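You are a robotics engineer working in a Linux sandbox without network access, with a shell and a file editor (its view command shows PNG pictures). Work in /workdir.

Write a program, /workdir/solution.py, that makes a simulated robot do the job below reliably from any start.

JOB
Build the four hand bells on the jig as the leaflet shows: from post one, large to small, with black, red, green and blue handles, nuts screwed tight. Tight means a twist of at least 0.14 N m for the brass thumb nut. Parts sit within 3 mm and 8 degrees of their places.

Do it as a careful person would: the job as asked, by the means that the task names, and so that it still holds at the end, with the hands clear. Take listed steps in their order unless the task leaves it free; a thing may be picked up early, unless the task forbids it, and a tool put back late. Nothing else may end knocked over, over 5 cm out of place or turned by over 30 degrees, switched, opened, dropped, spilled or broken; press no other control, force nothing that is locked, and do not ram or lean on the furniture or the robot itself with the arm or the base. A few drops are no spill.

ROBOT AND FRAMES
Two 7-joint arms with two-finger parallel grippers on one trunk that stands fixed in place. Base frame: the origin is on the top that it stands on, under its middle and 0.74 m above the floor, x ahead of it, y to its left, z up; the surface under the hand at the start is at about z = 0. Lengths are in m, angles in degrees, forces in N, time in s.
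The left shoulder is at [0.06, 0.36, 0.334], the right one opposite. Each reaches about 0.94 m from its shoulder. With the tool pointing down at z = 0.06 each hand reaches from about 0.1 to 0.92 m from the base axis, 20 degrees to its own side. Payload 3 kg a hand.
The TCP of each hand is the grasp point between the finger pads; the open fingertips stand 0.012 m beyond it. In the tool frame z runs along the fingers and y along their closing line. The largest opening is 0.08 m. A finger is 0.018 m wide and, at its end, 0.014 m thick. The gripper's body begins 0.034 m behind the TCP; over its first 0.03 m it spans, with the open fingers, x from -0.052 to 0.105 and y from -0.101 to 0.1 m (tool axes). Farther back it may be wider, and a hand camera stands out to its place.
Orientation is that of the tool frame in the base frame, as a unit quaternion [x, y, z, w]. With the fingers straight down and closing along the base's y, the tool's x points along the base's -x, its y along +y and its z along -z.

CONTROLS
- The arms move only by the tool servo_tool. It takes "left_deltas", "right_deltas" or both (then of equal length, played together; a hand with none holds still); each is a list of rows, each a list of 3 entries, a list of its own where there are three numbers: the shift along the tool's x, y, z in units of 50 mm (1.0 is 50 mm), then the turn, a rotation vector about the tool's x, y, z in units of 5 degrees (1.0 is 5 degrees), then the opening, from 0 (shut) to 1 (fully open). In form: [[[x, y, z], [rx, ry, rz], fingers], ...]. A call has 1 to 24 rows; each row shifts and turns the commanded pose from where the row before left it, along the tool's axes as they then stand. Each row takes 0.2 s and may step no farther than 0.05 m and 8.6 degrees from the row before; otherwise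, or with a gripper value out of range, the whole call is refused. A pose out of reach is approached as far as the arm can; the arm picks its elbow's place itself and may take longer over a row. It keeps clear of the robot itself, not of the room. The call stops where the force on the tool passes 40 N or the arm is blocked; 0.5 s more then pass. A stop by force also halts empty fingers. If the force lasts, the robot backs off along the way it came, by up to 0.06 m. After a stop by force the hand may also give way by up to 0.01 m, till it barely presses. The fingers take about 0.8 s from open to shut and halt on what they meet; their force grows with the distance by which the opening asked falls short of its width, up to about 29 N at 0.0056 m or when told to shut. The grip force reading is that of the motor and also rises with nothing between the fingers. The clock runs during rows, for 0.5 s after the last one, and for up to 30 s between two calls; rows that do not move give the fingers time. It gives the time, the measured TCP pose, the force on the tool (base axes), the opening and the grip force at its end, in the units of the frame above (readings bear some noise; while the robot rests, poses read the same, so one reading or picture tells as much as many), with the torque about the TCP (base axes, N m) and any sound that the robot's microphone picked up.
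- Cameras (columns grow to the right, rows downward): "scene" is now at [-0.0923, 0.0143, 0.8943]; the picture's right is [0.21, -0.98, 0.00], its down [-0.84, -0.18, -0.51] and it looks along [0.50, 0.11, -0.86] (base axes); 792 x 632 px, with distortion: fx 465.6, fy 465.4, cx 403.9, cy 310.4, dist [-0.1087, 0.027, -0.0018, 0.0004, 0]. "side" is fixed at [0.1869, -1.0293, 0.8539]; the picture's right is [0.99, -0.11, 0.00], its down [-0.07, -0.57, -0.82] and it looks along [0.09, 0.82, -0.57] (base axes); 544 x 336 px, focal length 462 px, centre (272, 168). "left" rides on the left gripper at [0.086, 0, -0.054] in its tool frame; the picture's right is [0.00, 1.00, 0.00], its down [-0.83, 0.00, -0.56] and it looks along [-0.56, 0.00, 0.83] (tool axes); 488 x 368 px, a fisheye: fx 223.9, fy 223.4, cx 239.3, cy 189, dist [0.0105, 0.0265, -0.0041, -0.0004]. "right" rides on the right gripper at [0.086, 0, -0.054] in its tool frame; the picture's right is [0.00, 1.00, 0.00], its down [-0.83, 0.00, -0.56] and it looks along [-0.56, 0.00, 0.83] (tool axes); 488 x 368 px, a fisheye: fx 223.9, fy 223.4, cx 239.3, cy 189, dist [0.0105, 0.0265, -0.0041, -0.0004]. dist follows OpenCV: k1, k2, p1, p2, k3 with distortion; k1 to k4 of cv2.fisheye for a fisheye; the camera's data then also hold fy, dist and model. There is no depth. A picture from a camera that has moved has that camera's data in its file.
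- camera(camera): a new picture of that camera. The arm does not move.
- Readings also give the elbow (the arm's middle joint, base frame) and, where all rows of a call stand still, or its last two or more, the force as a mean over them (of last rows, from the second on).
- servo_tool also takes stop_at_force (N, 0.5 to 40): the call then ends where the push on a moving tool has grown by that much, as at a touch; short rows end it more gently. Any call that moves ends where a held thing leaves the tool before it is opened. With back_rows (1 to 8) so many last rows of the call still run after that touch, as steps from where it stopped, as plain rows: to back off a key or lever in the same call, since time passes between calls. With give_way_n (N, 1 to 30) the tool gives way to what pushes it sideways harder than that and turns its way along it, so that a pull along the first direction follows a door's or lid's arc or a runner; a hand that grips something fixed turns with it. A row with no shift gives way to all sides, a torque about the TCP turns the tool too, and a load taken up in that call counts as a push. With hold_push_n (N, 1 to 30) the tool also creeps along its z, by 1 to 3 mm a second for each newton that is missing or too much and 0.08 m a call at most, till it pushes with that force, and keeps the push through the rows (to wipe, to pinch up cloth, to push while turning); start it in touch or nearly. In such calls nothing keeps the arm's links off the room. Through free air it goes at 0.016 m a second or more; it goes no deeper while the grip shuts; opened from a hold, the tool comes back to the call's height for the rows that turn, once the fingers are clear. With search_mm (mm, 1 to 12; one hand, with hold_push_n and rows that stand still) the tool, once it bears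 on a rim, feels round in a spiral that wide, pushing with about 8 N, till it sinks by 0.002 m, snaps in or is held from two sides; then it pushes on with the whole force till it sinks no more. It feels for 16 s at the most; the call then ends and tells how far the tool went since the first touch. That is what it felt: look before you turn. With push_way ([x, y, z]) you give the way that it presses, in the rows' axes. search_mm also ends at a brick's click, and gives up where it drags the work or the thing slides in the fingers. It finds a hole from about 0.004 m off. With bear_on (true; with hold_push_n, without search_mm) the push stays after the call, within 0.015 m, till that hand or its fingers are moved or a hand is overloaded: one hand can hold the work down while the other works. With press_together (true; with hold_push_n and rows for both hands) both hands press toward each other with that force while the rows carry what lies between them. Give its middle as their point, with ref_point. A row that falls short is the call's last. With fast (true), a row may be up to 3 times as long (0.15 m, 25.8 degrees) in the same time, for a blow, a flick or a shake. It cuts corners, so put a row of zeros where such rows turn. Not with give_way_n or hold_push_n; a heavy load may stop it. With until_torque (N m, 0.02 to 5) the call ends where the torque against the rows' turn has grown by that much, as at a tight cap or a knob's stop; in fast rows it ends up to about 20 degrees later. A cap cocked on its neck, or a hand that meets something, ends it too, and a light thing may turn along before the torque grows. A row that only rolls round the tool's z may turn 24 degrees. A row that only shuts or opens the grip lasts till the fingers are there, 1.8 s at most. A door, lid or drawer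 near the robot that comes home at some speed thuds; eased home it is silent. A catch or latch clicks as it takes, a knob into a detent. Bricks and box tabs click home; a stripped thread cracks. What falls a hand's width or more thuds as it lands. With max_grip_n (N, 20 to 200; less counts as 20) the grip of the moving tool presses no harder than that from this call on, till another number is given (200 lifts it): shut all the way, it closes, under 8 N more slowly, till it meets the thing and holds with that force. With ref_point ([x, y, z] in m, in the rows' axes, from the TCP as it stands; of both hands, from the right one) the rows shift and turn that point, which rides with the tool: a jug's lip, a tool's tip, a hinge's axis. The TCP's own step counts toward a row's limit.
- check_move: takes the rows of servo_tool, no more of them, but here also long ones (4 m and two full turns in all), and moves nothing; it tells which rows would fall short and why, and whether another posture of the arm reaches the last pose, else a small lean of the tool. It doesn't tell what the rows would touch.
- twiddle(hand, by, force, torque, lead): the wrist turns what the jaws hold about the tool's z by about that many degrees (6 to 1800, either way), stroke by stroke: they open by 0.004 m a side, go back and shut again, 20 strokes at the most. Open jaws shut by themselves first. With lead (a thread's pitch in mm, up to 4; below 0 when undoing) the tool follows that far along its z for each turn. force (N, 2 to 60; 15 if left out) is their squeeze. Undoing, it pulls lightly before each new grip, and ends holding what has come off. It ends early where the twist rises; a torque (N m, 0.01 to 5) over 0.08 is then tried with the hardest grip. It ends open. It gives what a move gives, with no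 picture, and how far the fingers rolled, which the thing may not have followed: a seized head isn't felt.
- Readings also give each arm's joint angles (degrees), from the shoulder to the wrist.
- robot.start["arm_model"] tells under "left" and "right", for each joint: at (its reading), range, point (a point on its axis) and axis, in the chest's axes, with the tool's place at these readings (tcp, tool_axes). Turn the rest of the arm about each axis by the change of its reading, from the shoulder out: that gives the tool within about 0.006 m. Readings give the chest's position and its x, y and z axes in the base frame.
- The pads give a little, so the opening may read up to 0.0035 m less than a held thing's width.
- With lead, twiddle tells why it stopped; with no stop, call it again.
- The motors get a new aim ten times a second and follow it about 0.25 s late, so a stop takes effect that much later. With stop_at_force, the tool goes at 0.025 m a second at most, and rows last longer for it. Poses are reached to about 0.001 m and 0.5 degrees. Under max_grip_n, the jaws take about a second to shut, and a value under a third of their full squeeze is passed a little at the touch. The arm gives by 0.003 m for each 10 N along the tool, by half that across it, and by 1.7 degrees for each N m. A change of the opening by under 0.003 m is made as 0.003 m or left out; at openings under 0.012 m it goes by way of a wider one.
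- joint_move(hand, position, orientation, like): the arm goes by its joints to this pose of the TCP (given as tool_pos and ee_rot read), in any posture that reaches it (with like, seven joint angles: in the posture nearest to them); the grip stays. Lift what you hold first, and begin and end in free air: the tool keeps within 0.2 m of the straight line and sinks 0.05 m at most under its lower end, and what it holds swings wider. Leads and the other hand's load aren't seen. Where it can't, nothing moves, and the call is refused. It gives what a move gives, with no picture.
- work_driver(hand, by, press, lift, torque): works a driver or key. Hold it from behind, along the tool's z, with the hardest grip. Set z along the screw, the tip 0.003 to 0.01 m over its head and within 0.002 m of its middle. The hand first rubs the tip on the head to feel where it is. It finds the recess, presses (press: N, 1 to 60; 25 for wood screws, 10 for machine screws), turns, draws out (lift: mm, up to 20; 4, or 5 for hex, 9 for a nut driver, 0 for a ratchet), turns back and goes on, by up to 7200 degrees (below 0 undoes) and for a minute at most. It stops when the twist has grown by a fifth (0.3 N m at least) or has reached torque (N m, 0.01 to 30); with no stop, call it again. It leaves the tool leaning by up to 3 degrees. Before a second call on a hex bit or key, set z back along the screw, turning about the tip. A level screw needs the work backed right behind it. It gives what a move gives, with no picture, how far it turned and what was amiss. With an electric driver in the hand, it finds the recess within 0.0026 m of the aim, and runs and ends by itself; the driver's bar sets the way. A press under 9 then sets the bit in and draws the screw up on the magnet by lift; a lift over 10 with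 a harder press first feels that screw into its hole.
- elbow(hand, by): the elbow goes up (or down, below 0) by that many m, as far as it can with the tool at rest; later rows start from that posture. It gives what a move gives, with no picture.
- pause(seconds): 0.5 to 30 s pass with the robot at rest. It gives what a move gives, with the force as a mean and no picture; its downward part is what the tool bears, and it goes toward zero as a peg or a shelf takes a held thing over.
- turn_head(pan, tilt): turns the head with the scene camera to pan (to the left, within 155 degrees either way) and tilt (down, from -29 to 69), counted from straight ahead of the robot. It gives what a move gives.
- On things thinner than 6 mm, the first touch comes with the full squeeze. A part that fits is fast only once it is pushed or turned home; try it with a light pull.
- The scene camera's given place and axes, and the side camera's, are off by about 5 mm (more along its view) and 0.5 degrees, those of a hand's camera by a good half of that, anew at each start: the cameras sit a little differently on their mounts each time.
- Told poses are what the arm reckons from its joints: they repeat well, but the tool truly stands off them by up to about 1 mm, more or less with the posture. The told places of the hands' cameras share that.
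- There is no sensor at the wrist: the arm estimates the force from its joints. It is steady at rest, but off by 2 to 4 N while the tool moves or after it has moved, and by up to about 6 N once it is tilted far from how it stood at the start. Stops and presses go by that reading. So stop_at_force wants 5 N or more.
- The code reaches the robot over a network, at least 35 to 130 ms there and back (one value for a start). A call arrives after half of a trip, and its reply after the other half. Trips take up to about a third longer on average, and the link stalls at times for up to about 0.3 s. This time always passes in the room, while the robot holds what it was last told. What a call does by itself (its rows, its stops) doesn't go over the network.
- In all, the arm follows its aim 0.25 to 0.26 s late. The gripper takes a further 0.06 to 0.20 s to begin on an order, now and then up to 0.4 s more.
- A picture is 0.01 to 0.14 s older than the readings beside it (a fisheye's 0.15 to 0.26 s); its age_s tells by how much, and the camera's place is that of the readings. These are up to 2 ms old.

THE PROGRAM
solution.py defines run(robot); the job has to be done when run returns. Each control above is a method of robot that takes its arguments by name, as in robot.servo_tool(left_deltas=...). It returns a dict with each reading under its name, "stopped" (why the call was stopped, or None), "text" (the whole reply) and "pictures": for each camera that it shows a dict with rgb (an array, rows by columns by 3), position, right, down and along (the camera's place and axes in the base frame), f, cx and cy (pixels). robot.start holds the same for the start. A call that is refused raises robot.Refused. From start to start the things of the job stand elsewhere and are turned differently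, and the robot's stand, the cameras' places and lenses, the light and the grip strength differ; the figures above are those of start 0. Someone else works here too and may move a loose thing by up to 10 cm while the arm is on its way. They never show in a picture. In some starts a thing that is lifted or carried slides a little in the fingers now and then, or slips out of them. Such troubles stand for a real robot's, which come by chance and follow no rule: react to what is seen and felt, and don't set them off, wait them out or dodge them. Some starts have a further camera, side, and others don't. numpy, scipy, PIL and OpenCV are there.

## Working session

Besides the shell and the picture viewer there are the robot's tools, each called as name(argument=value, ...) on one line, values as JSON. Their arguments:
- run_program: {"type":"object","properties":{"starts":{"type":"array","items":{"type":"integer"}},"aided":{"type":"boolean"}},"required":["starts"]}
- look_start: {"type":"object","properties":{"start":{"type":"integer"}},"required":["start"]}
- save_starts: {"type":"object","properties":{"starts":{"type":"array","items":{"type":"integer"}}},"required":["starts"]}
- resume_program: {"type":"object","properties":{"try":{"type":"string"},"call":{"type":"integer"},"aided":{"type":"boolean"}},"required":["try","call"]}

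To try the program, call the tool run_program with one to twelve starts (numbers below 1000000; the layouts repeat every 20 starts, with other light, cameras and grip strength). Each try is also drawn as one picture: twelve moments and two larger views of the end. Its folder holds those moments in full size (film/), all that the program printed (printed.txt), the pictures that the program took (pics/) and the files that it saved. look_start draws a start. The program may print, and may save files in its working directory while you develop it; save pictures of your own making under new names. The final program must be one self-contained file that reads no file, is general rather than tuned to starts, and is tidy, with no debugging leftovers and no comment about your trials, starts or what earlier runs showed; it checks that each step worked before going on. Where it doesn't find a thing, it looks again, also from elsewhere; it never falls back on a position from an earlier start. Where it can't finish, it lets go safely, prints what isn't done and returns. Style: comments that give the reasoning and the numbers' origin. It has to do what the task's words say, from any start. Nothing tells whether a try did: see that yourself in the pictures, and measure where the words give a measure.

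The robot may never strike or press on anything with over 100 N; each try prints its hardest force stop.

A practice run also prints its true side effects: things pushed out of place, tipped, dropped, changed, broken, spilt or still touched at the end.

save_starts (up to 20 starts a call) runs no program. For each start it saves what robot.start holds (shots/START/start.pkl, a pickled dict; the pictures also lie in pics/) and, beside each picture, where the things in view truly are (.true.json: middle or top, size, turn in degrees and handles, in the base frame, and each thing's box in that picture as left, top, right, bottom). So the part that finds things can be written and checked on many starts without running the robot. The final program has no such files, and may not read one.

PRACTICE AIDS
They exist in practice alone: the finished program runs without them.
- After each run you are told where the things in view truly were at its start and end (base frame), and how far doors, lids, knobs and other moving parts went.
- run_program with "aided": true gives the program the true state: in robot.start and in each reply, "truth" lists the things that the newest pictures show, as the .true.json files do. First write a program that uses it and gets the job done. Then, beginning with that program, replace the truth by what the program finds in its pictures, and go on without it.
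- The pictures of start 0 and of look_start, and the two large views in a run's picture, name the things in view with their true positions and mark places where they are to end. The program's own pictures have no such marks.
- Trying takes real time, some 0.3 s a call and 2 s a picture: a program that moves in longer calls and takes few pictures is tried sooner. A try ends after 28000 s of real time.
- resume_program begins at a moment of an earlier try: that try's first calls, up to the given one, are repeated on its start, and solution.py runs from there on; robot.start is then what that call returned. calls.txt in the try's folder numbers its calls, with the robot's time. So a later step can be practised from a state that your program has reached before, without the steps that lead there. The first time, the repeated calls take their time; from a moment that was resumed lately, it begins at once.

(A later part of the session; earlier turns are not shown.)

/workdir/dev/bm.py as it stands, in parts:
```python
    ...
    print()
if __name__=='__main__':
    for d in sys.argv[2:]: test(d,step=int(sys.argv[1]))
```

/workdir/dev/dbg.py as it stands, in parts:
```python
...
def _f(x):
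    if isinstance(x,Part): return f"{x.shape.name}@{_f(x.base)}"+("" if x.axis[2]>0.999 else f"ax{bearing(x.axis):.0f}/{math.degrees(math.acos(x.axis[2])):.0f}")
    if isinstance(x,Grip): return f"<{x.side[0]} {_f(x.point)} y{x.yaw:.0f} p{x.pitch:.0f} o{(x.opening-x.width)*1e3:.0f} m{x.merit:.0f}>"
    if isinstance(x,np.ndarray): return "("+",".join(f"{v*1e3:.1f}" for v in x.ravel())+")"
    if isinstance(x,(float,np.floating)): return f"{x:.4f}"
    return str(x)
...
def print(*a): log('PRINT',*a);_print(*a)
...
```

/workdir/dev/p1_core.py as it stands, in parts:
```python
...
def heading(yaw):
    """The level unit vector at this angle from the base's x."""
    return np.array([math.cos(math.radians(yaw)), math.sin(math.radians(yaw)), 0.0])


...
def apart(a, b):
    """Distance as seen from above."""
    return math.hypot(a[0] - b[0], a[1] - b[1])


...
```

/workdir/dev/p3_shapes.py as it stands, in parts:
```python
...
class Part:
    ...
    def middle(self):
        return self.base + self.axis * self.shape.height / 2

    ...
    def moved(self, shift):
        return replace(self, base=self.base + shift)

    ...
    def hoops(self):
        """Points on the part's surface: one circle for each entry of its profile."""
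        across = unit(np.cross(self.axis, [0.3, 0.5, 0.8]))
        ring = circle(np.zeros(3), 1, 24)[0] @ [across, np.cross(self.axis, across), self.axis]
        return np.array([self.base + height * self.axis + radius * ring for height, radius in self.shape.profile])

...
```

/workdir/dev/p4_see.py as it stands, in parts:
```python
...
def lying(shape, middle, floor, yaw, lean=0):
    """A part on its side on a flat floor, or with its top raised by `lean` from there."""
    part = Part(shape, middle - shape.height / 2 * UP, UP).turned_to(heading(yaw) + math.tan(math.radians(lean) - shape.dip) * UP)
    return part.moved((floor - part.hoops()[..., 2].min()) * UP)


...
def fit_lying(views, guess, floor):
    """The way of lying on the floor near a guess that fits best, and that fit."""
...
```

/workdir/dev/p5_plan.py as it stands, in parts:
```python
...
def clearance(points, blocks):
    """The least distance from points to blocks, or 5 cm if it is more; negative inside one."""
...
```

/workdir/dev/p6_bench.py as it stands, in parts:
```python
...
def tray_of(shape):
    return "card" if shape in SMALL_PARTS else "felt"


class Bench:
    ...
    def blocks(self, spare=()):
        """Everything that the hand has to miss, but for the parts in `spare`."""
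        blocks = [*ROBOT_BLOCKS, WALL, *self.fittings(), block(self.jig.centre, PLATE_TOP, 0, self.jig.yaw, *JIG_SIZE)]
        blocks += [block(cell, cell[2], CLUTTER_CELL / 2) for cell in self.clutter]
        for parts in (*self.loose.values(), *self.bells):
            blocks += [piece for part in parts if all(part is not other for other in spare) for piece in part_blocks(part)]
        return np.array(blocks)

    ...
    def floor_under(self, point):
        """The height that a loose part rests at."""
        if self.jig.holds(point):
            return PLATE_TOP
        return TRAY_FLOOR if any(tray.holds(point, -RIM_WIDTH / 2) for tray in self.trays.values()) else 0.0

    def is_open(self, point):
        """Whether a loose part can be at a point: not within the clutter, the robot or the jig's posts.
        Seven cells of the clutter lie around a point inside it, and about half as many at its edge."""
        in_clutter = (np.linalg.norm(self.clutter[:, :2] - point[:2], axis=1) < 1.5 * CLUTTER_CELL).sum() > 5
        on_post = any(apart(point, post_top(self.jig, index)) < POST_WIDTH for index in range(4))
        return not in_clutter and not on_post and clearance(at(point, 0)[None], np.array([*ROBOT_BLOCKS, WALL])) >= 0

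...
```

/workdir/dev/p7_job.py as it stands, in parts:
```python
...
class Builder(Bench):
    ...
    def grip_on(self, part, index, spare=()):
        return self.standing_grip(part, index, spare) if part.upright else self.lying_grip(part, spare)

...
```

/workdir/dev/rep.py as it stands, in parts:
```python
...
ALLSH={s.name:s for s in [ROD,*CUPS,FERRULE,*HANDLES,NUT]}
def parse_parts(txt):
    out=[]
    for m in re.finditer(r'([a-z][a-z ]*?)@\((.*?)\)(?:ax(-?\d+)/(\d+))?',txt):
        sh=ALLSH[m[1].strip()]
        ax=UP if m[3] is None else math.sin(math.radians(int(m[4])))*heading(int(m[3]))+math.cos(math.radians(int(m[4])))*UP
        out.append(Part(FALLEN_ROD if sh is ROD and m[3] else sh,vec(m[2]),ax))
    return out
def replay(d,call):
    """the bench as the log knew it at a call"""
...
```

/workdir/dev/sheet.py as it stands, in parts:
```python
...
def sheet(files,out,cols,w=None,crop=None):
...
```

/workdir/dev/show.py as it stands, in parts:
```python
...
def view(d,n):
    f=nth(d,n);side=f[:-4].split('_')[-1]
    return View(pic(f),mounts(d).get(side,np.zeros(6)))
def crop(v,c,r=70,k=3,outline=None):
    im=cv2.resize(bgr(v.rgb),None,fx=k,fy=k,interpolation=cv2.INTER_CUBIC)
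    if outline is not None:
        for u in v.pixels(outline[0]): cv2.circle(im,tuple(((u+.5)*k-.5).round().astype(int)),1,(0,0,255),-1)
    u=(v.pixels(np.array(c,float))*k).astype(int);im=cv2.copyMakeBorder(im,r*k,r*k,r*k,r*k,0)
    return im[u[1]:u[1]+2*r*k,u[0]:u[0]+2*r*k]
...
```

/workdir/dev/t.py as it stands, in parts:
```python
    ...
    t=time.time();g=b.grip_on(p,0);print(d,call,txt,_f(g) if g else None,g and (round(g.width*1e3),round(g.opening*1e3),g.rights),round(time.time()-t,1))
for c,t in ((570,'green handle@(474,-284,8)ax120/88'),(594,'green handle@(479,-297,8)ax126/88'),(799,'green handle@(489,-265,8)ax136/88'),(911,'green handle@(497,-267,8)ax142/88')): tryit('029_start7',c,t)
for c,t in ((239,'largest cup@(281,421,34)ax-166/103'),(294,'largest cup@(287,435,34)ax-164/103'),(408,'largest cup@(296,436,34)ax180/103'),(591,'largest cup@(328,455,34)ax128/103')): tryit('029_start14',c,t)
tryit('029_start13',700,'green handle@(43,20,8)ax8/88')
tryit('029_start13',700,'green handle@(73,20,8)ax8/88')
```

```bash
cd /workdir/dev; cat > mc.py <<'E'
from rep import *
import time,sys
exec(open('dbg.py').read().split('_N=')[0])
def fits(b,p,blocks):
    s=p.hoops().reshape(-1,3);return clearance(s,blocks)>0 and b.is_open(p.middle) and abs(p.middle[1]-0.17)<0.6 and p.middle[0]>-0.05
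def sample(b,shape,rng,roll):
    home=b.trays[tray_of(shape)].centre;blocks=b.blocks();blocks=blocks[~((blocks[:,4]>0.1)&(blocks[:,5]>0.03)&(blocks[:,7]==PLATE_TOP))] if 0 else blocks
    while True:
        c=home+at(rng.normal(0,0.09,2),0);yaw=rng.uniform(0,360)
        p=lying(shape,c,b.floor_under(c),yaw)
        if fits(b,p,blocks): break
    if rng.random()<roll:
        w=heading(yaw+90)*0.002
        for _ in range(80):
            q=p.moved(w)
            if not fits(b,q,blocks) or b.floor_under(q.middle)!=b.floor_under(p.middle): break
            p=q
    return p
if __name__=='__main__':
    rng=np.random.default_rng(1);name=sys.argv[1];shape=ALLSH[name] if name!='rod' else FALLEN_ROD
    out={}
    for d,calls in (('029_start14',(217,1082)),('029_start7',(190,470)),('029_start13',(200,520))):
        b=replay(d,calls[0 if tray_of(shape)=='felt' else 1])
        for k in b.loose: b.loose[k]=[p for p in b.loose[k] if p.shape is not shape]
        for i in range(int(sys.argv[2])):
            p=sample(b,shape,rng,0.6);g=b.grip_on(p,0)
            if g: r='rights' if g.rights else 'flat'
            else:
                near=[o for ps in b.loose.values() for o in ps if o.upright and o.shape in CUPS+HANDLES and apart(o.middle,p.middle)<0.16]
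                r='room' if near and b.grip_on(p,0,near) else 'none'
                print(d[-2:],r,_f(p))
            out[r]=out.get(r,0)+1
    print(name,out)
E
(python mc.py "largest cup" 14; python mc.py nut 10) > o1.txt & (python mc.py "black handle" 14; python mc.py rod 8)> o2.txt; wait; cat o1.txt o2.txt
```

```text
13 none largest cup@(207.4,527.8,28.5)ax-130/103
largest cup {'rights': 19, 'flat': 22, 'none': 1}
t7 none nut@(546.7,-420.2,13.5)ax-132/110
13 none nut@(196.2,-367.0,13.5)ax88/110
nut {'flat': 28, 'none': 2}
t7 none black handle@(3.8,-192.0,8.7)ax132/88
t7 room black handle@(493.0,-242.8,8.7)ax140/88
black handle {'rights': 11, 'flat': 29, 'none': 1, 'room': 1}
14 none rod@(381.1,408.2,12.1)ax-147/96
14 room rod@(318.3,489.0,18.1)ax-65/96
14 room rod@(315.7,590.0,18.1)ax-13/96
14 none rod@(480.0,439.3,18.1)ax152/96
t7 room rod@(393.6,468.0,18.1)ax76/96
t7 room rod@(419.6,549.2,18.1)ax-111/96
t7 room rod@(249.6,367.4,18.1)ax45/96
t7 room rod@(248.4,414.4,18.1)ax83/96
13 room rod@(370.2,383.9,18.1)ax-179/96
13 room rod@(290.4,366.8,18.1)ax131/96
13 room rod@(382.0,469.8,18.1)ax-142/96
rod {'flat': 10, 'none': 2, 'room': 9, 'rights': 3}
```

```bash
cd /workdir/dev; grep -a "closely.*nut" ../runs/023_start0/log.txt ../runs/023_start16/log.txt | cut -c9-140 | head -8; cat > t.py <<'E'
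from rep import *
print([(s.name,round(math.degrees(s.dip),1)) for s in (*CUPS,FERRULE,HANDLES[0],NUT,FALLEN_ROD)])
ims=[]
for d in ('023_start0','023_start16'):
  for l in open(f'/workdir/runs/{d}/log.txt'):
    m=re.match(r'c\d+ p(\d+) gap (nut@\S+ax\S+)',l)
    if m:
        n=int(m[1]);p=parse_parts(m[2])[0];vs=[view(d,k) for k in (n-1,n)]
        fl=0.006 if p.base[2]>0.013 else 0
        r=[]
        for dip in (0,10,20,30,40):
            NUT.dip=math.radians(dip);q,f=fit_lying(vs,p,fl);r.append(round(f,2))
        print(d,n,r)
        ims+=[crop(v,p.middle,25,4) for v in vs]
sheet(ims,'a.png',8,200)
E
python t.py
```

```text
[('largest cup', 12.8), ('large cup', 11.5), ('small cup', 10.0), ('smallest cup', 8.0), ('ferrule', 0.0), ('black handle', -2.2), ('nut', 19.8), ('rod', 6.2)]
023_start0 102 [0.56, 0.58, 0.55, 0.54, 0.53]
023_start0 111 [0.48, 0.47, 0.45, 0.45, 0.45]
023_start0 114 [0.52, 0.54, 0.55, 0.55, 0.55]
023_start0 126 [0.53, 0.56, 0.55, 0.54, 0.51]
023_start16 94 [0.55, 0.57, 0.55, 0.54, 0.51]
023_start16 97 [0.54, 0.55, 0.56, 0.56, 0.54]
023_start16 106 [0.5, 0.49, 0.49, 0.49, 0.47]
023_start16 109 [0.57, 0.59, 0.58, 0.57, 0.56]
023_start16 118 [0.53, 0.54, 0.51, 0.49, 0.51]
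023_start16 127 [0.57, 0.58, 0.56, 0.54, 0.5]
```

View /workdir/dev/a.png

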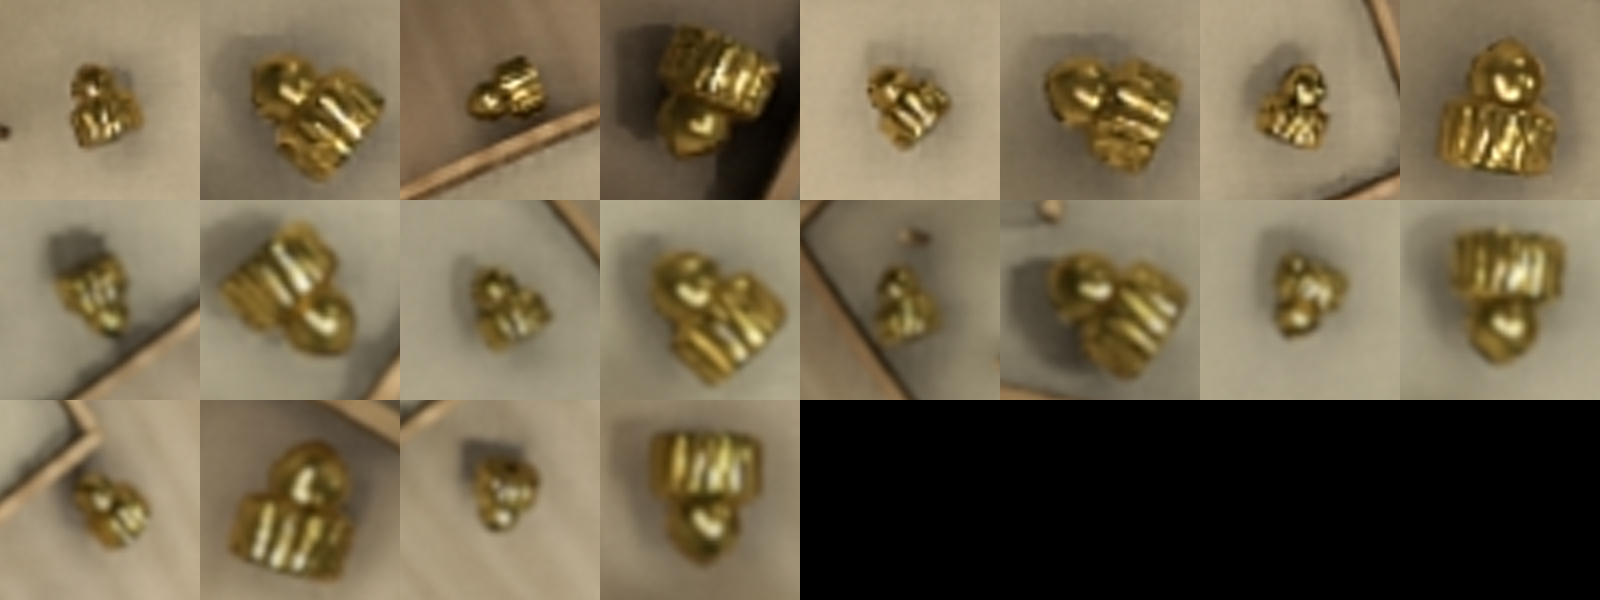

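```bash
cd /workdir/dev; ls; wc -l p*.py; cat mk.sh; cat p1_core.py
```

```text
a.png
aims.py
b.png
base0.py
base1.py
bm.py
cam.py
dbg.py
dbg2.py
drop.py
e1.py
e2.py
e3.py
ed.py
exp.sh
frames.pkl
kin.py
last_dev.py
lay.py
lg.sh
lg2.sh
lib.py
mc.py
mk.sh
o1.txt
o2.txt
old
p1_core.py
p2_fit.py
p3_shapes.py
p4_see.py
p5_plan.py
p6_bench.py
p7_job.py
rep.py
sheet.py
show.py
survey_body.py
t.py
t2.py
t3.py
x.py
   361 p1_core.py
    82 p2_fit.py
   177 p3_shapes.py
   402 p4_see.py
   155 p5_plan.py
   239 p6_bench.py
   612 p7_job.py
  2028 total
#!/bin/bash
# usage: mk.sh [extra files]  -> builds ../solution.py from p[0-9]_*.py and the extras
cd /workdir/dev
( for p in p[0-9]_*.py "$@"; do cat $p; echo; echo; done ) > ../solution.py
python -m py_compile ../solution.py
"""Builds four hand bells on their jig: rods, cups, ferrules, handles and nuts, as the leaflet shows.

Lengths are in metres and angles in degrees, in the base frame unless a comment says otherwise.
"""
import math
import time
from dataclasses import dataclass, replace
from functools import cache, cached_property
from itertools import product

import cv2
import numpy as np
from scipy import ndimage
from scipy.optimize import least_squares, linear_sum_assignment
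from scipy.spatial.transform import Rotation

MM = 0.001
UP = np.array([0.0, 0.0, 1.0])


class Trouble(Exception):
    """A step did not work out; the caller looks again and retries, or gives the step up."""


class Short(Trouble):
    """An arm did not get to where it was sent."""


class Missing(Trouble):
    """A search of the whole table found no part that a hand can take."""


# ---------------------------------------------------------------------------------- geometry

def unit(v):
    return v / np.linalg.norm(v, axis=-1, keepdims=True)


def heading(yaw):
    """The level unit vector at this angle from the base's x."""
    return np.array([math.cos(math.radians(yaw)), math.sin(math.radians(yaw)), 0.0])


def bearing(v):
    return math.degrees(math.atan2(v[1], v[0]))


def wrap(angle, period=360.0):
    return (angle + period / 2) % period - period / 2


def at(point, z):
    return np.array([point[0], point[1], z])


def apart(a, b):
    """Distance as seen from above."""
    return math.hypot(a[0] - b[0], a[1] - b[1])


def hand_axes(yaw, pitch=0.0):
    """Tool axes (columns). At pitch 0 the fingers point down and the hand's camera faces `yaw`;
    a positive pitch turns the hand about its closing line so that the camera rises."""
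    return Rotation.from_euler("yz", [pitch, yaw], degrees=True).as_matrix() @ np.diag([-1.0, 1.0, -1.0])


# -------------------------------------------------------------------------------- kinematics

# Link lengths and joint ranges as robot.start["arm_model"] lays them out.
UPPER_ARM, FOREARM, KNEE, WRIST_OFFSET, HAND_LENGTH = 0.316, 0.384, 0.0825, 0.088, 0.207
SHOULDER = {"left": np.array([0.06, 0.36, 0.334]), "right": np.array([0.06, -0.36, 0.334])}
# The fourth joint is kept above 45: the arm is straight, and can pull no more, at 27.
JOINT_LOW = np.array([-164, -99, -164, 45, -164, -33, -209])
JOINT_HIGH = np.array([164, 99, 164, 174, 164, 179, 119])


def angle_about(a, b, axis):
    return np.degrees(np.arctan2((np.cross(a, b) * axis).sum(-1), (a * b).sum(-1)))


def postures(side, point, axes):
    """Joint angles (rows) that reach a tool pose. The last joint is swept; it fixes the wrist's
    centre, the triangle shoulder-elbow-wrist gives the elbow, and the joint axes give the rest."""
    mirror = 1 if side == "right" else -1
    q7 = np.tile(np.arange(JOINT_LOW[6], JOINT_HIGH[6], 3.0), 2)
    branch = np.repeat([1, -1], len(q7) // 2)
    roll = np.radians(q7 * mirror)[:, None]
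    offset = -np.cos(roll) * axes[:, 0] + np.sin(roll) * axes[:, 1]
    axis6 = np.cross(offset, axes[:, 2])
    span = point - HAND_LENGTH * axes[:, 2] - WRIST_OFFSET * offset - SHOULDER[side]
    length, along = np.linalg.norm(span, axis=1), unit(span)
    upper, fore = math.hypot(UPPER_ARM, KNEE), math.hypot(FOREARM, KNEE)
    with np.errstate(invalid="ignore", divide="ignore"):
        inner = np.arccos((upper ** 2 + fore ** 2 - length ** 2) / (2 * upper * fore))
        q4 = np.pi - inner + math.atan2(KNEE, UPPER_ARM) + math.atan2(KNEE, FOREARM)
        slant = np.arcsin(upper * np.sin(inner) / length) + math.atan2(KNEE, FOREARM)
        share = (along * axis6).sum(1)
        across = unit(axis6 - share[:, None] * along)
        cosine = -share / np.sqrt(1 - share ** 2) / np.tan(slant)
        swing = cosine[:, None] * across + (branch * np.sqrt(1 - cosine ** 2))[:, None] * np.cross(along, across)
    axis5 = np.cos(slant)[:, None] * along + np.sin(slant)[:, None] * swing
    axis4 = np.cross(along, swing)
    axis3 = np.cos(slant - q4)[:, None] * along + np.sin(slant - q4)[:, None] * swing
    q5, q6 = angle_about(axis4, axis6, axis5), angle_about(axis5, axes[:, 2], axis6)
    found = []
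    for lean in (1, -1):
        q1 = np.arctan2(lean * axis3[:, 1], lean * axis3[:, 0])
        q2 = lean * np.arccos(np.clip(axis3[:, 2], -1, 1))
        q3 = angle_about(np.c_[-np.sin(q1), np.cos(q1), 0 * q1], axis4, axis3)
        found.append(np.c_[mirror * np.degrees(q1), np.degrees(q2), mirror * q3, np.degrees(q4), mirror * q5, q6, q7])
    found = np.vstack(found)
    return found[np.isfinite(found).all(1)]


def best_posture(side, point, axes):
    """The easiest elbow-up posture for a pose and its ease (higher is better), or (None, -inf)."""
    q = postures(side, point, axes)
    # A degree of the elbow's range is worth more travel of the hand than one of any other joint.
    room = (np.minimum(q - JOINT_LOW, JOINT_HIGH - q) * [1, 1, 1, 2.5, 1, 1, 1]).min(1)
    usable = (room > 8) & (abs(q[:, 2]) < 60) & (abs(q[:, 4]) < 75)
    if not usable.any():
        return None, -math.inf
    ease = np.where(usable, np.minimum(room, 40) - 0.25 * abs(q[:, 2]) - 0.1 * abs(q[:, 4]), -math.inf)
    return q[ease.argmax()], ease.max()


# ------------------------------------------------------------------------------------ cameras

CAMERA_IN_TOOL = np.array([0.086, 0.0, -0.054])
CAMERA_AXES = np.array([[0, 1, 0], [-0.826, 0, -0.5636], [-0.5636, 0, 0.826]])  # right, down, along


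class View:
    """A picture with its camera. `mount` corrects the told camera pose: a shift and a rotation
    vector (radians), both in the camera's own axes."""

    def __init__(self, picture, mount=np.zeros(6)):
        self.picture, self.mount = picture, mount
        self.rgb = np.asarray(picture["rgb"], np.float32)
        told = Rotation.from_matrix([picture["right"], picture["down"], picture["along"]]).as_matrix()
        self.axes = Rotation.from_rotvec(mount[3:]).as_matrix().T @ told
        self.eye = np.asarray(picture["position"], float) + mount[:3] @ told
        self.focal = np.array([picture["f"], picture.get("fy", picture["f"])])
        self.centre = np.array([picture["cx"], picture["cy"]])
        self.dist = np.asarray(picture.get("dist", np.zeros(5)), float)
        self.fisheye = picture.get("model") == "fisheye"
        self.likenesses = {}

    def pixels(self, points):
        """Picture coordinates of points (any array with 3 in its last axis)."""
        c = (np.asarray(points) - self.eye) @ self.axes.T
        k = self.dist
        if self.fisheye:
            radius = np.hypot(c[..., 0], c[..., 1]) + 1e-12
            angle = np.arctan2(radius, c[..., 2])
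            a2 = angle * angle
            scale = angle * (1 + a2 * (k[0] + a2 * (k[1] + a2 * (k[2] + a2 * k[3])))) / radius
            flat = c[..., :2] * scale[..., None]
        else:
            x, y = (np.clip(c[..., i] / np.maximum(c[..., 2], 1e-6), -2, 2) for i in (0, 1))
            r2 = x * x + y * y
            scale = 1 + r2 * (k[0] + r2 * (k[1] + r2 * k[4]))
            flat = np.stack([x * scale + 2 * k[2] * x * y + k[3] * (r2 + 2 * x * x),
                             y * scale + 2 * k[3] * x * y + k[2] * (r2 + 2 * y * y)], -1)
        return flat * self.focal + self.centre

    def sample(self, image, points):
        """Values of a picture-sized image at 3D points; 0 outside the picture."""
        uv = self.pixels(points).astype(np.float32)
        rows = uv.reshape(-1, uv.shape[-2], 2)
        values = cv2.remap(image, rows[..., 0], rows[..., 1], cv2.INTER_LINEAR)
        return values.reshape(uv.shape[:-1] + image.shape[2:])

    @cached_property
    def clear(self):
        """1 where the picture shows the room: for a hand, inside the lens's circle and off the gripper."""
        rows, columns = np.indices(self.rgb.shape[:2])
        across, down = (columns - self.centre[0]) / self.focal[0], (rows - self.centre[1]) / self.focal[1]
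        if not self.fisheye:
            return np.ones(rows.shape, np.float32)
        return ((np.hypot(across, down) < 1.03) & (down < np.where(abs(across) < 0.28, 0.52, 0.19))).astype(np.float32)

    @cached_property
    def tint(self):
        """Log red/green, log blue/green and log brightness, each relative to the table's wood.
        The wood is taken from the warmer of the bright pixels, which undoes the camera's cast."""
        logs = np.log(cv2.GaussianBlur(self.rgb, (0, 0), 0.7) + 8)
        tint = np.dstack([logs[..., 0] - logs[..., 1], logs[..., 2] - logs[..., 1], logs.mean(2)])
        pixels = tint[::2, ::2][self.clear[::2, ::2] > 0]
        pixels = pixels[pixels[:, 2] > np.quantile(pixels[:, 2], 0.45)]
        warmth = pixels[:, 0] - pixels[:, 1]
        low, high = np.quantile(warmth, [0.7, 0.92])
        return tint - np.median(pixels[(warmth >= low) & (warmth <= high)], 0)

    @cached_property
    def slopes(self):
        """Change of each colour per pixel along the rows and columns, relative to the light there."""
        light = cv2.GaussianBlur(self.rgb.mean(2), (0, 0), 6)[..., None] + 15
        smooth = cv2.GaussianBlur(self.rgb, (0, 0), 0.7)
        return [cv2.Scharr(smooth, -1, *order) / 32 / light for order in ((1, 0), (0, 1))]


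# --------------------------------------------------------------------------------------- arms

FULL_OPENING = 0.08
# At this height a held rod's clapper passes over the finished bells (0.17), and the wrist, which
# ends 0.29 behind the TCP, passes under the wall shelf and its lamp (0.63).
TRAVEL_Z = 0.27
TRAVEL_X = 0.5  # a swing stays this near, clear of the leaflet's top and of the wall
STILL = [0.0, 0.0, 0.0]


class Arm:
    """One arm. Rows of servo_tool add up on the commanded pose, so that pose is kept here as
    `point` and `axes`; `reached` is what the arm tells."""

    def __init__(self, robot, side):
        self.robot, self.side = robot, side
        self.reply = robot.start
        self.opening = self.reading("finger_gap")
        self.mount = np.zeros(6)
        self.parked = False
        self.take_stock()

    def reading(self, name):
        return self.reply[f"{self.side}_{name}"]

    @property
    def reached(self):
        return np.array(self.reading("tool_pos"), float)

    def take_stock(self):
        self.point, self.axes = self.reached, Rotation.from_quat(self.reading("ee_rot")).as_matrix()

    def rows_to(self, point, axes, step):
        """Equal rows from the commanded pose to a new one (a row may turn 8.6 degrees at most)."""
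        turn = Rotation.from_matrix(self.axes.T @ axes).as_rotvec()
        count = max(1, math.ceil(np.linalg.norm(point - self.point) / step), math.ceil(np.degrees(np.linalg.norm(turn)) / 8))
        grip = min(1.0, self.opening / FULL_OPENING)
        rows = []
        for i in range(count):
            frame = self.axes @ Rotation.from_rotvec(turn * i / count).as_matrix()
            shift = frame.T @ (point - self.point) / count
            rows.append([(shift / 0.05).tolist(), (np.degrees(turn / count) / 5).tolist(), grip])
        return rows

    def play(self, rows, **options):
        self.reply = self.robot.servo_tool(**{f"{self.side}_deltas": rows}, **options)
        return self.reply["stopped"]

    def glide(self, point=None, axes=None, step=0.04, **options):
        """Moves the tool along a straight line. Returns whether a stop cut the move short."""
        point = self.point if point is None else np.asarray(point, float)
        axes = self.axes if axes is None else axes
        rows = self.rows_to(point, axes, step)
        stopped = any(self.play(rows[first:first + 24], **options) for first in range(0, len(rows), 24))
        if stopped:
            # The commanded pose stays on the line, about where the tool has come to.
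            way = point - self.point
            point = self.point + way * ((self.reached - self.point) @ way) / (way @ way + 1e-12)
        self.take_stock()
        if np.linalg.norm(self.point - point) < 4 * MM and np.abs(self.axes - axes).max() < 0.03:
            self.point, self.axes = point, axes
        elif not stopped:
            raise Short(f"the {self.side} arm fell short of {np.round(point, 3)}")
        return stopped

    def move(self, point=None, axes=None):
        """A move that should meet nothing."""
        if self.glide(point, axes):
            raise Trouble(f"the {self.side} arm was stopped: {self.reply['stopped']}")

    def shove(self, shift, **options):
        """A short move in contact, after which the hand need not be where it was sent."""
        self.play(self.rows_to(self.point + shift, self.axes, 4 * MM), **options)
        self.take_stock()

    def centre_on(self, point, axes):
        """Goes to a point, then takes out what friction has left of the sideways error."""
        self.move(point, axes)
        miss = at(point - self.reached, 0)
        if np.linalg.norm(miss) > 0.4 * MM:
            self.move(self.point + miss)

    def lower_to(self, z, step=5 * MM):
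        """Goes down gently. Returns whether the hand got there before it met something. The force
        reading is off by up to 4 N on the move, so a touch has to be twice that."""
        return not self.glide(at(self.point, z), step=step, stop_at_force=8)

    def set_fingers(self, opening):
        self.opening = opening
        self.play([[STILL, STILL, min(1.0, opening / FULL_OPENING)]])

    def squeeze(self, width):
        """Shuts the fingers on something about `width` wide, and returns the gap. They come in by
        steps, since a blow from one finger can shoot a round part out sideways. Under 0.012 they
        cannot be stepped."""
        steps = np.arange(self.opening - 4 * MM, max(width - 3 * MM, 0.012), -4 * MM)
        self.opening = 0
        self.play([[STILL, STILL, float(opening / FULL_OPENING)] for opening in (*steps, 0)])
        return self.reading("finger_gap")

    def pose_at(self, angles):
        """The tool's point and axes at these joint angles."""
        model = self.robot.start["arm_model"][self.side]
        point, axes = np.array(model["tcp"]), np.transpose(model["tool_axes"])
        for pivot, axis, turn in reversed(list(zip(model["point"], model["axis"], angles - model["at"]))):
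            rotation = Rotation.from_rotvec(np.radians(turn) * np.array(axis)).as_matrix()
            point, axes = pivot + rotation @ (point - pivot), rotation @ axes
        return point + self.robot.start["chest position"], axes

    def swing(self, point, axes, posture):
        """One move by the joints. Returns False if the robot refuses it."""
        try:
            self.reply = self.robot.joint_move(hand=self.side, position=point.tolist(), like=posture.tolist(),
                                               orientation=Rotation.from_matrix(axes).as_quat().tolist())
        except self.robot.Refused:
            return False
        self.point, self.axes = point, axes
        if self.reply["stopped"]:
            self.take_stock()
            raise Trouble(f"the {self.side} arm was stopped: {self.reply['stopped']}")
        return True

    def rise(self):
        try:
            if abs(self.point[2] - TRAVEL_Z) > MM:
                self.move(at(self.point, TRAVEL_Z))
        except Short:
            # Close to its base the arm folds up on the way; farther out it has room.
            self.move(at(self.point + 0.08 * heading(bearing(self.point - SHOULDER[self.side])), TRAVEL_Z))

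    def go(self, point, axes):
        """Goes to a pose by way of the travel height, in the best posture for it. A long move by the
        joints bulges up and outward, so it is cut into short ones whose ends are drawn back in."""
        high = at(point, TRAVEL_Z)
        posture = best_posture(self.side, high, axes)[0]
        if posture is None:
            raise Trouble(f"the {self.side} arm cannot reach {np.round(point, 3)}")
        self.rise()
        first = np.array(self.reading("joint angles"))
        count = math.ceil((abs(posture - first) / [45, 25, 45, 25, 45, 30, 360]).max())
        for angles in np.linspace(first, posture, count + 1)[1:-1]:
            (x, y, _), between = self.pose_at(angles)
            self.swing(np.array([min(x, TRAVEL_X), y, TRAVEL_Z]), between, angles)
        if not self.swing(high, axes, posture):
            raise Trouble(f"the {self.side} arm finds no way to {np.round(point, 3)}")
        self.move(point)

    def look(self):
        # A fisheye's picture is up to 0.26 s old, so the arm has to have been at rest that long.
        time.sleep(0.4)
        return View(self.robot.camera(camera=self.side)["pictures"][self.side], self.mount)


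def viewpoint(target, distance, yaw, lean, pitch):
    """Tool pose that puts the hand's camera `distance` from a target, seeing it toward `yaw`
    at `lean` from straight down."""
    axes = hand_axes(yaw, pitch)
    sight = math.sin(math.radians(lean)) * heading(yaw) - math.cos(math.radians(lean)) * UP
    return target - distance * sight - axes @ CAMERA_IN_TOOL, axes
```

```bash
cd /workdir/dev; cat p2_fit.py p3_shapes.py
```

```text
# ------------------------------------------------------------------- fitting outlines to edges

def level_grid(centre, half, pitch):
    """Points of a level square grid; its columns run along the base's x, its rows along y."""
    steps = np.arange(-round(half / pitch), round(half / pitch) + 1) * pitch
    return centre + np.stack([*np.meshgrid(steps, steps), np.zeros((len(steps), len(steps)))], -1)


def polygon(corners, spacing=1 * MM):
    """An outline (points and their tangents) along a closed polygon."""
    points, tangents = [], []
    for start, end in zip(corners, np.roll(corners, -1, 0)):
        count = max(1, round(np.linalg.norm(end - start) / spacing))
        points.append(start + np.outer((np.arange(count) + 0.5) / count, end - start))
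        tangents.append(np.tile(unit(end - start), (count, 1)))
    return np.vstack(points), np.vstack(tangents)


def rectangle(centre, yaw, length, width, spacing=1 * MM):
    corners = [(-1, -1), (1, -1), (1, 1), (-1, 1)]
    return polygon(np.array([centre + (a * length * heading(yaw) + b * width * heading(yaw + 90)) / 2
                             for a, b in corners]), spacing)


def circle(centre, radius, count=48):
    angle = np.linspace(0, 2 * np.pi, count, endpoint=False)
    ring = np.c_[np.cos(angle), np.sin(angle), 0 * angle]
    return centre + radius * ring, np.cross(UP, ring)


def joined(*outlines):
    return tuple(np.vstack(column) for column in zip(*outlines))


def edge_strength(view, outline, shifts):
    """For each shift of an outline: how sharply the picture changes across it, from 0 to 1."""
    points, tangents = outline
    along = unit(view.pixels(points + 0.1 * MM * tangents) - view.pixels(points))
    moved = points + shifts[:, None]
    slope_x, slope_y = (view.sample(slopes, moved) for slopes in view.slopes)
    across = slope_x * along[:, 1:] - slope_y * along[:, :1]
    # Saturating, so that a highlight's edge counts no more than a plain one.
    return np.tanh(np.linalg.norm(across, axis=2) / 0.3).mean(1)


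def fit_shift(pairs, reach, plane=np.eye(3)[:2]):
    """The shift within `plane` that lays outlines best on the edges of their views, and the
    strength of those edges. `pairs` holds (view, outline)."""
    best = np.zeros(3)
    for half, pitch in ((reach, 0.5 * MM), (0.5 * MM, 0.1 * MM)):
        shifts = best + level_grid(np.zeros(3), half, pitch).reshape(-1, 3)[:, :2] @ plane
        strength = np.mean([edge_strength(view, outline, shifts) for view, outline in pairs], 0)
        best = shifts[strength.argmax()]
    return best, strength.max()


# The outline of a dark pad of the open gripper as the hand's camera sees it, in tool axes.
PAD = np.array([[8.8, 49.0, 9.4], [8.8, 39.6, 9.4], [-8.8, 40.1, 9.4],
                [-8.8, 40.1, -5.8], [-8.8, 48.3, -6.1], [8.8, 48.7, -5.8]]) * MM


def fit_mount(views):
    """Finds the error of a hand camera's told pose from where it sees the two open pads. That
    makes it right at the TCP, where it matters. Also returns how clear the pads' edges were."""
    # The mean of several pictures keeps the pads and washes out what lies behind them.
    picture = dict(views[-1].picture, rgb=np.mean([view.rgb for view in views], 0))
    told = View(picture)
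    axes = told.axes.T @ CAMERA_AXES
    outlines = [polygon(told.eye + (PAD * [1, side, 1] - CAMERA_IN_TOOL) @ axes.T) for side in (-1, 1)]
    middles = np.array([points.mean(0) for points, _ in outlines])
    likely_error = np.array([2 * MM, 2 * MM, 5 * MM, 0.004, 0.004, 0.004])  # from the cameras' data
    mount = np.zeros(6)
    for reach in (10 * MM, 2 * MM, 1 * MM):
        view = View(picture, mount)
        shifts, strengths = zip(*(fit_shift([(view, outline)], reach, axes.T[1:]) for outline in outlines))
        seen = view.pixels(middles + shifts)

        def misses(x):
            return np.r_[(View(picture, x * likely_error).pixels(middles) - seen).ravel() / 0.1, x]

        mount = least_squares(misses, np.zeros(6)).x * likely_error
    return mount, min(strengths)
# ---------------------------------------------------------------------------------- the parts

class Shape:
    """A turned part. `profile` lists (height, radius) in mm; `rings` the circles on it that show
    from above, such as its bore."""

    def __init__(self, name, colour, profile, rings=()):
        self.name, self.colour = name, colour
        self.profile = np.array(profile, float) * MM
        self.rings = np.array(rings, float).reshape(-1, 2) * MM
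        self.height, self.radius = self.profile.max(0)
        # On its side, its axis dips by the angle (radians) that brings its weight lowest.
        dips = np.radians(np.arange(-20, 20, 0.25))
        self.dip = min(dips, key=lambda dip: ((self.profile - [0.4 * self.height, 0]) @ [math.sin(dip), math.cos(dip)]).max())

    def radius_at(self, height):
        return np.interp(height, *self.profile.T)

    def outline(self, view, base):
        """The edges that a camera sees of the part standing on `base`. Seen from the camera,
        level circles stay circles on a level plane, so the silhouette is the rim of their union."""
        heights = np.union1d(self.profile[:, 0], np.arange(0, self.height, 1.5 * MM))
        radii = self.radius_at(heights)
        points, tangents = joined(*(circle(base + h * UP, r, 60) for h, r in zip(heights, radii)))
        drop = view.eye[2] - base[2] - heights
        flat = (points - view.eye)[:, :2] / (view.eye[2] - points[:, 2:])
        centres = (base - view.eye)[:2] / drop[:, None]
        depth = (radii / drop - np.linalg.norm(flat[:, None] - centres, axis=2)).max(1) * drop.mean()
        rim = np.flatnonzero(depth < 0.02 * MM)
        # Keep one point for each millimetre of the rim.
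        rim = rim[np.unique((flat[rim] * drop.mean() / MM).round(), axis=0, return_index=True)[1]]
        return joined((points[rim], tangents[rim]), *(circle(base + h * UP, r, 40) for h, r in self.rings))


def cup_shape(name, height, mouth, waist):
    profile = [(0, mouth), (2, mouth - 0.5), (0.18 * height, 0.45 * waist + 0.55 * mouth), (0.4 * height, waist + 0.5),
               (0.86 * height, waist), (0.92 * height, 0.8 * waist), (0.97 * height, 0.5 * waist), (height, 2.6)]
    return Shape(name, "brass", profile, [(height, 2.6)])


CUPS = [cup_shape(f"{size} cup", 49 - 4 * i, 29.25 - 2.65 * i, 19.8 - 1.0 * i)
        for i, size in enumerate(("largest", "large", "small", "smallest"))]
FERRULE = Shape("ferrule", "copper", [(0, 8.9), (10, 8.9)], [(10, 8.9), (10, 3)])
HANDLES = [Shape(f"{colour} handle", colour, [(0, 8.7), (3, 8.7), (12, 6.8), (20, 7.5), (30, 9.6), (40, 10.3), (47, 10), (52, 9)], [(52, 3)])
           for colour in ("black", "red", "green", "blue")]
NUT = Shape("nut", "brass", [(0, 10.4), (11, 10.4), (11.1, 5), (14, 6.3), (17, 7), (20, 6.3), (22.5, 4.3), (25, 1)])
# The rod from its collar up; its square shank and its clapper hang 35 mm under the collar.
ROD = Shape("rod", "steel", [(0, 10.5), (2, 10.5), (2.1, 2.5), (75.5, 2.5), (77, 1.2)], [(2, 10.5)])
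SHANK_WIDTH, SHANK_LENGTH, ROD_HANG = 0.012, 0.013, 0.035
# A rod that has fallen shows its shank as well.
FALLEN_ROD = Shape("rod", "steel", [(0, 7), (12.9, 7), *(ROD.profile + [SHANK_LENGTH, 0]) / MM])


def shaft_outline(view, tip, length):
    """The edges of the last stretch of a standing rod, up to its rounded tip."""
    shaft = Shape("shaft", None, [(0, 2.5), (length / MM - 1.5, 2.5), (length / MM, 1.2)])
    return shaft.outline(view, tip - length * UP)


def shank_outline(view, base, yaw):
    """The edges that a level view shows of a hanging rod's shank, which ends at `base`, and of its collar."""
    corners = sorted((base + SHANK_WIDTH / math.sqrt(2) * heading(yaw + turn) for turn in range(45, 360, 90)),
                     key=lambda corner: apart(corner, view.eye))
    rim = 10.5 * MM * heading(bearing(base - view.eye) + 90)
    collar = base + SHANK_LENGTH * UP + np.array([rim, -rim, 2 * MM * UP - rim, 2 * MM * UP + rim])
    return joined(polygon(collar), *(polygon(np.array([corner, corner + SHANK_LENGTH * UP])) for corner in corners[:3]),
                  *(polygon(np.array([corners[0], corner]), 2 * MM) for corner in corners[1:3]))


@dataclass(eq=False)
class Part:
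    """A part somewhere: `base` is the middle of its lower face and `axis` points to its top."""
    shape: Shape
    base: np.ndarray
    axis: np.ndarray

    @property
    def tilt(self):
        return math.degrees(math.acos(np.clip(self.axis[2], -1, 1)))

    @property
    def upright(self):
        return self.tilt < 0.5

    @property
    def middle(self):
        return self.base + self.axis * self.shape.height / 2

    @property
    def top(self):
        return self.base + self.axis * self.shape.height

    def turned_to(self, axis):
        """The part turned about its middle."""
        return Part(self.shape, self.middle - unit(axis) * self.shape.height / 2, unit(axis))

    def moved(self, shift):
        return replace(self, base=self.base + shift)

    def overlaps(self, other):
        return apart(self.middle, other.middle) < 0.8 * (self.shape.radius + other.shape.radius)

    def seen_from(self, point, axes):
        """The same part in the axes of a tool at this pose."""
        return Part(self.shape, axes.T @ (self.base - point), axes.T @ self.axis)

    def carried(self, point, axes):
        """Undoes seen_from."""
        return Part(self.shape, point + axes @ self.base, axes @ self.axis)

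    def hoops(self):
        """Points on the part's surface: one circle for each entry of its profile."""
        across = unit(np.cross(self.axis, [0.3, 0.5, 0.8]))
        ring = circle(np.zeros(3), 1, 24)[0] @ [across, np.cross(self.axis, across), self.axis]
        return np.array([self.base + height * self.axis + radius * ring for height, radius in self.shape.profile])

    def surface(self):
        """Close-set points all over the part's side."""
        hoops = self.hoops()
        return np.linspace(hoops[:-1], hoops[1:], 30).reshape(-1, 3)


@dataclass
class Frame:
    """A rectangular thing on the table; its length runs toward `yaw`."""
    centre: np.ndarray
    yaw: float
    length: float
    width: float

    def point(self, along, across, z):
        return at(self.centre + along * heading(self.yaw) + across * heading(self.yaw + 90), z)

    def holds(self, point, margin=0.0):
        offset = point - self.centre
        return ((abs(offset @ heading(self.yaw)) < self.length / 2 + margin)
                & (abs(offset @ heading(self.yaw + 90)) < self.width / 2 + margin))

    def outline(self, z, inset=0.0):
        return rectangle(at(self.centre, z), self.yaw, self.length - 2 * inset, self.width - 2 * inset, 4 * MM)

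    def reversed(self):
        return replace(self, yaw=self.yaw + 180)


# Sizes of the fixtures, measured in pictures. A tray's length runs toward its pegs or rod holders.
JIG_SIZE, PLATE_TOP, POST_TOP = (0.33, 0.084), 0.022, 0.070
POST_SPACING, POST_WIDTH, SOCKET_WIDTH = 0.078, 0.018, 0.0135
CUP_TRAY_SIZE, SMALL_TRAY_SIZE = (0.257, 0.218), (0.220, 0.234)
TRAY_FLOOR, RIM_TOP, RIM_WIDTH = 0.006, 0.0145, 0.005
HOLDERS, HOLDER_TOP, HOLDER_WIDTH = [(0.095, (i - 1.5) * 0.05) for i in range(4)], 0.046, 0.024
PEGS, PEG_TOP = [(0.068, (i - 1.5) * 0.051) for i in range(4)], 0.021
LEAFLET_SLOPE, LEAFLET_TOP, CLOTH_TOP = 1.75, 0.265, 0.1
STAND_FRONT = 0.1  # how far ahead the foot of the head's pole reaches


def post_top(jig, index):
    """The jig's length runs from post one (index 0) to post four."""
    return jig.point((index - 1.5) * POST_SPACING, 0, POST_TOP)


def post_outline(jig, index):
    return joined(*(rectangle(post_top(jig, index), jig.yaw, side, side) for side in (POST_WIDTH, SOCKET_WIDTH)))


def holders_outline(tray):
    return joined(*(rectangle(tray.point(*place, HOLDER_TOP), tray.yaw, side, side)
                    for place in HOLDERS for side in (HOLDER_WIDTH, SOCKET_WIDTH)))


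def jig_outline(jig):
    return joined(jig.outline(PLATE_TOP), *(post_outline(jig, index) for index in range(4)))


def tray_outline(tray):
    """The edges of the rim's shaded inner wall; its outer edge is wood on wood and hardly shows."""
    return joined(tray.outline(RIM_TOP, RIM_WIDTH), tray.outline(TRAY_FLOOR, RIM_WIDTH))
```

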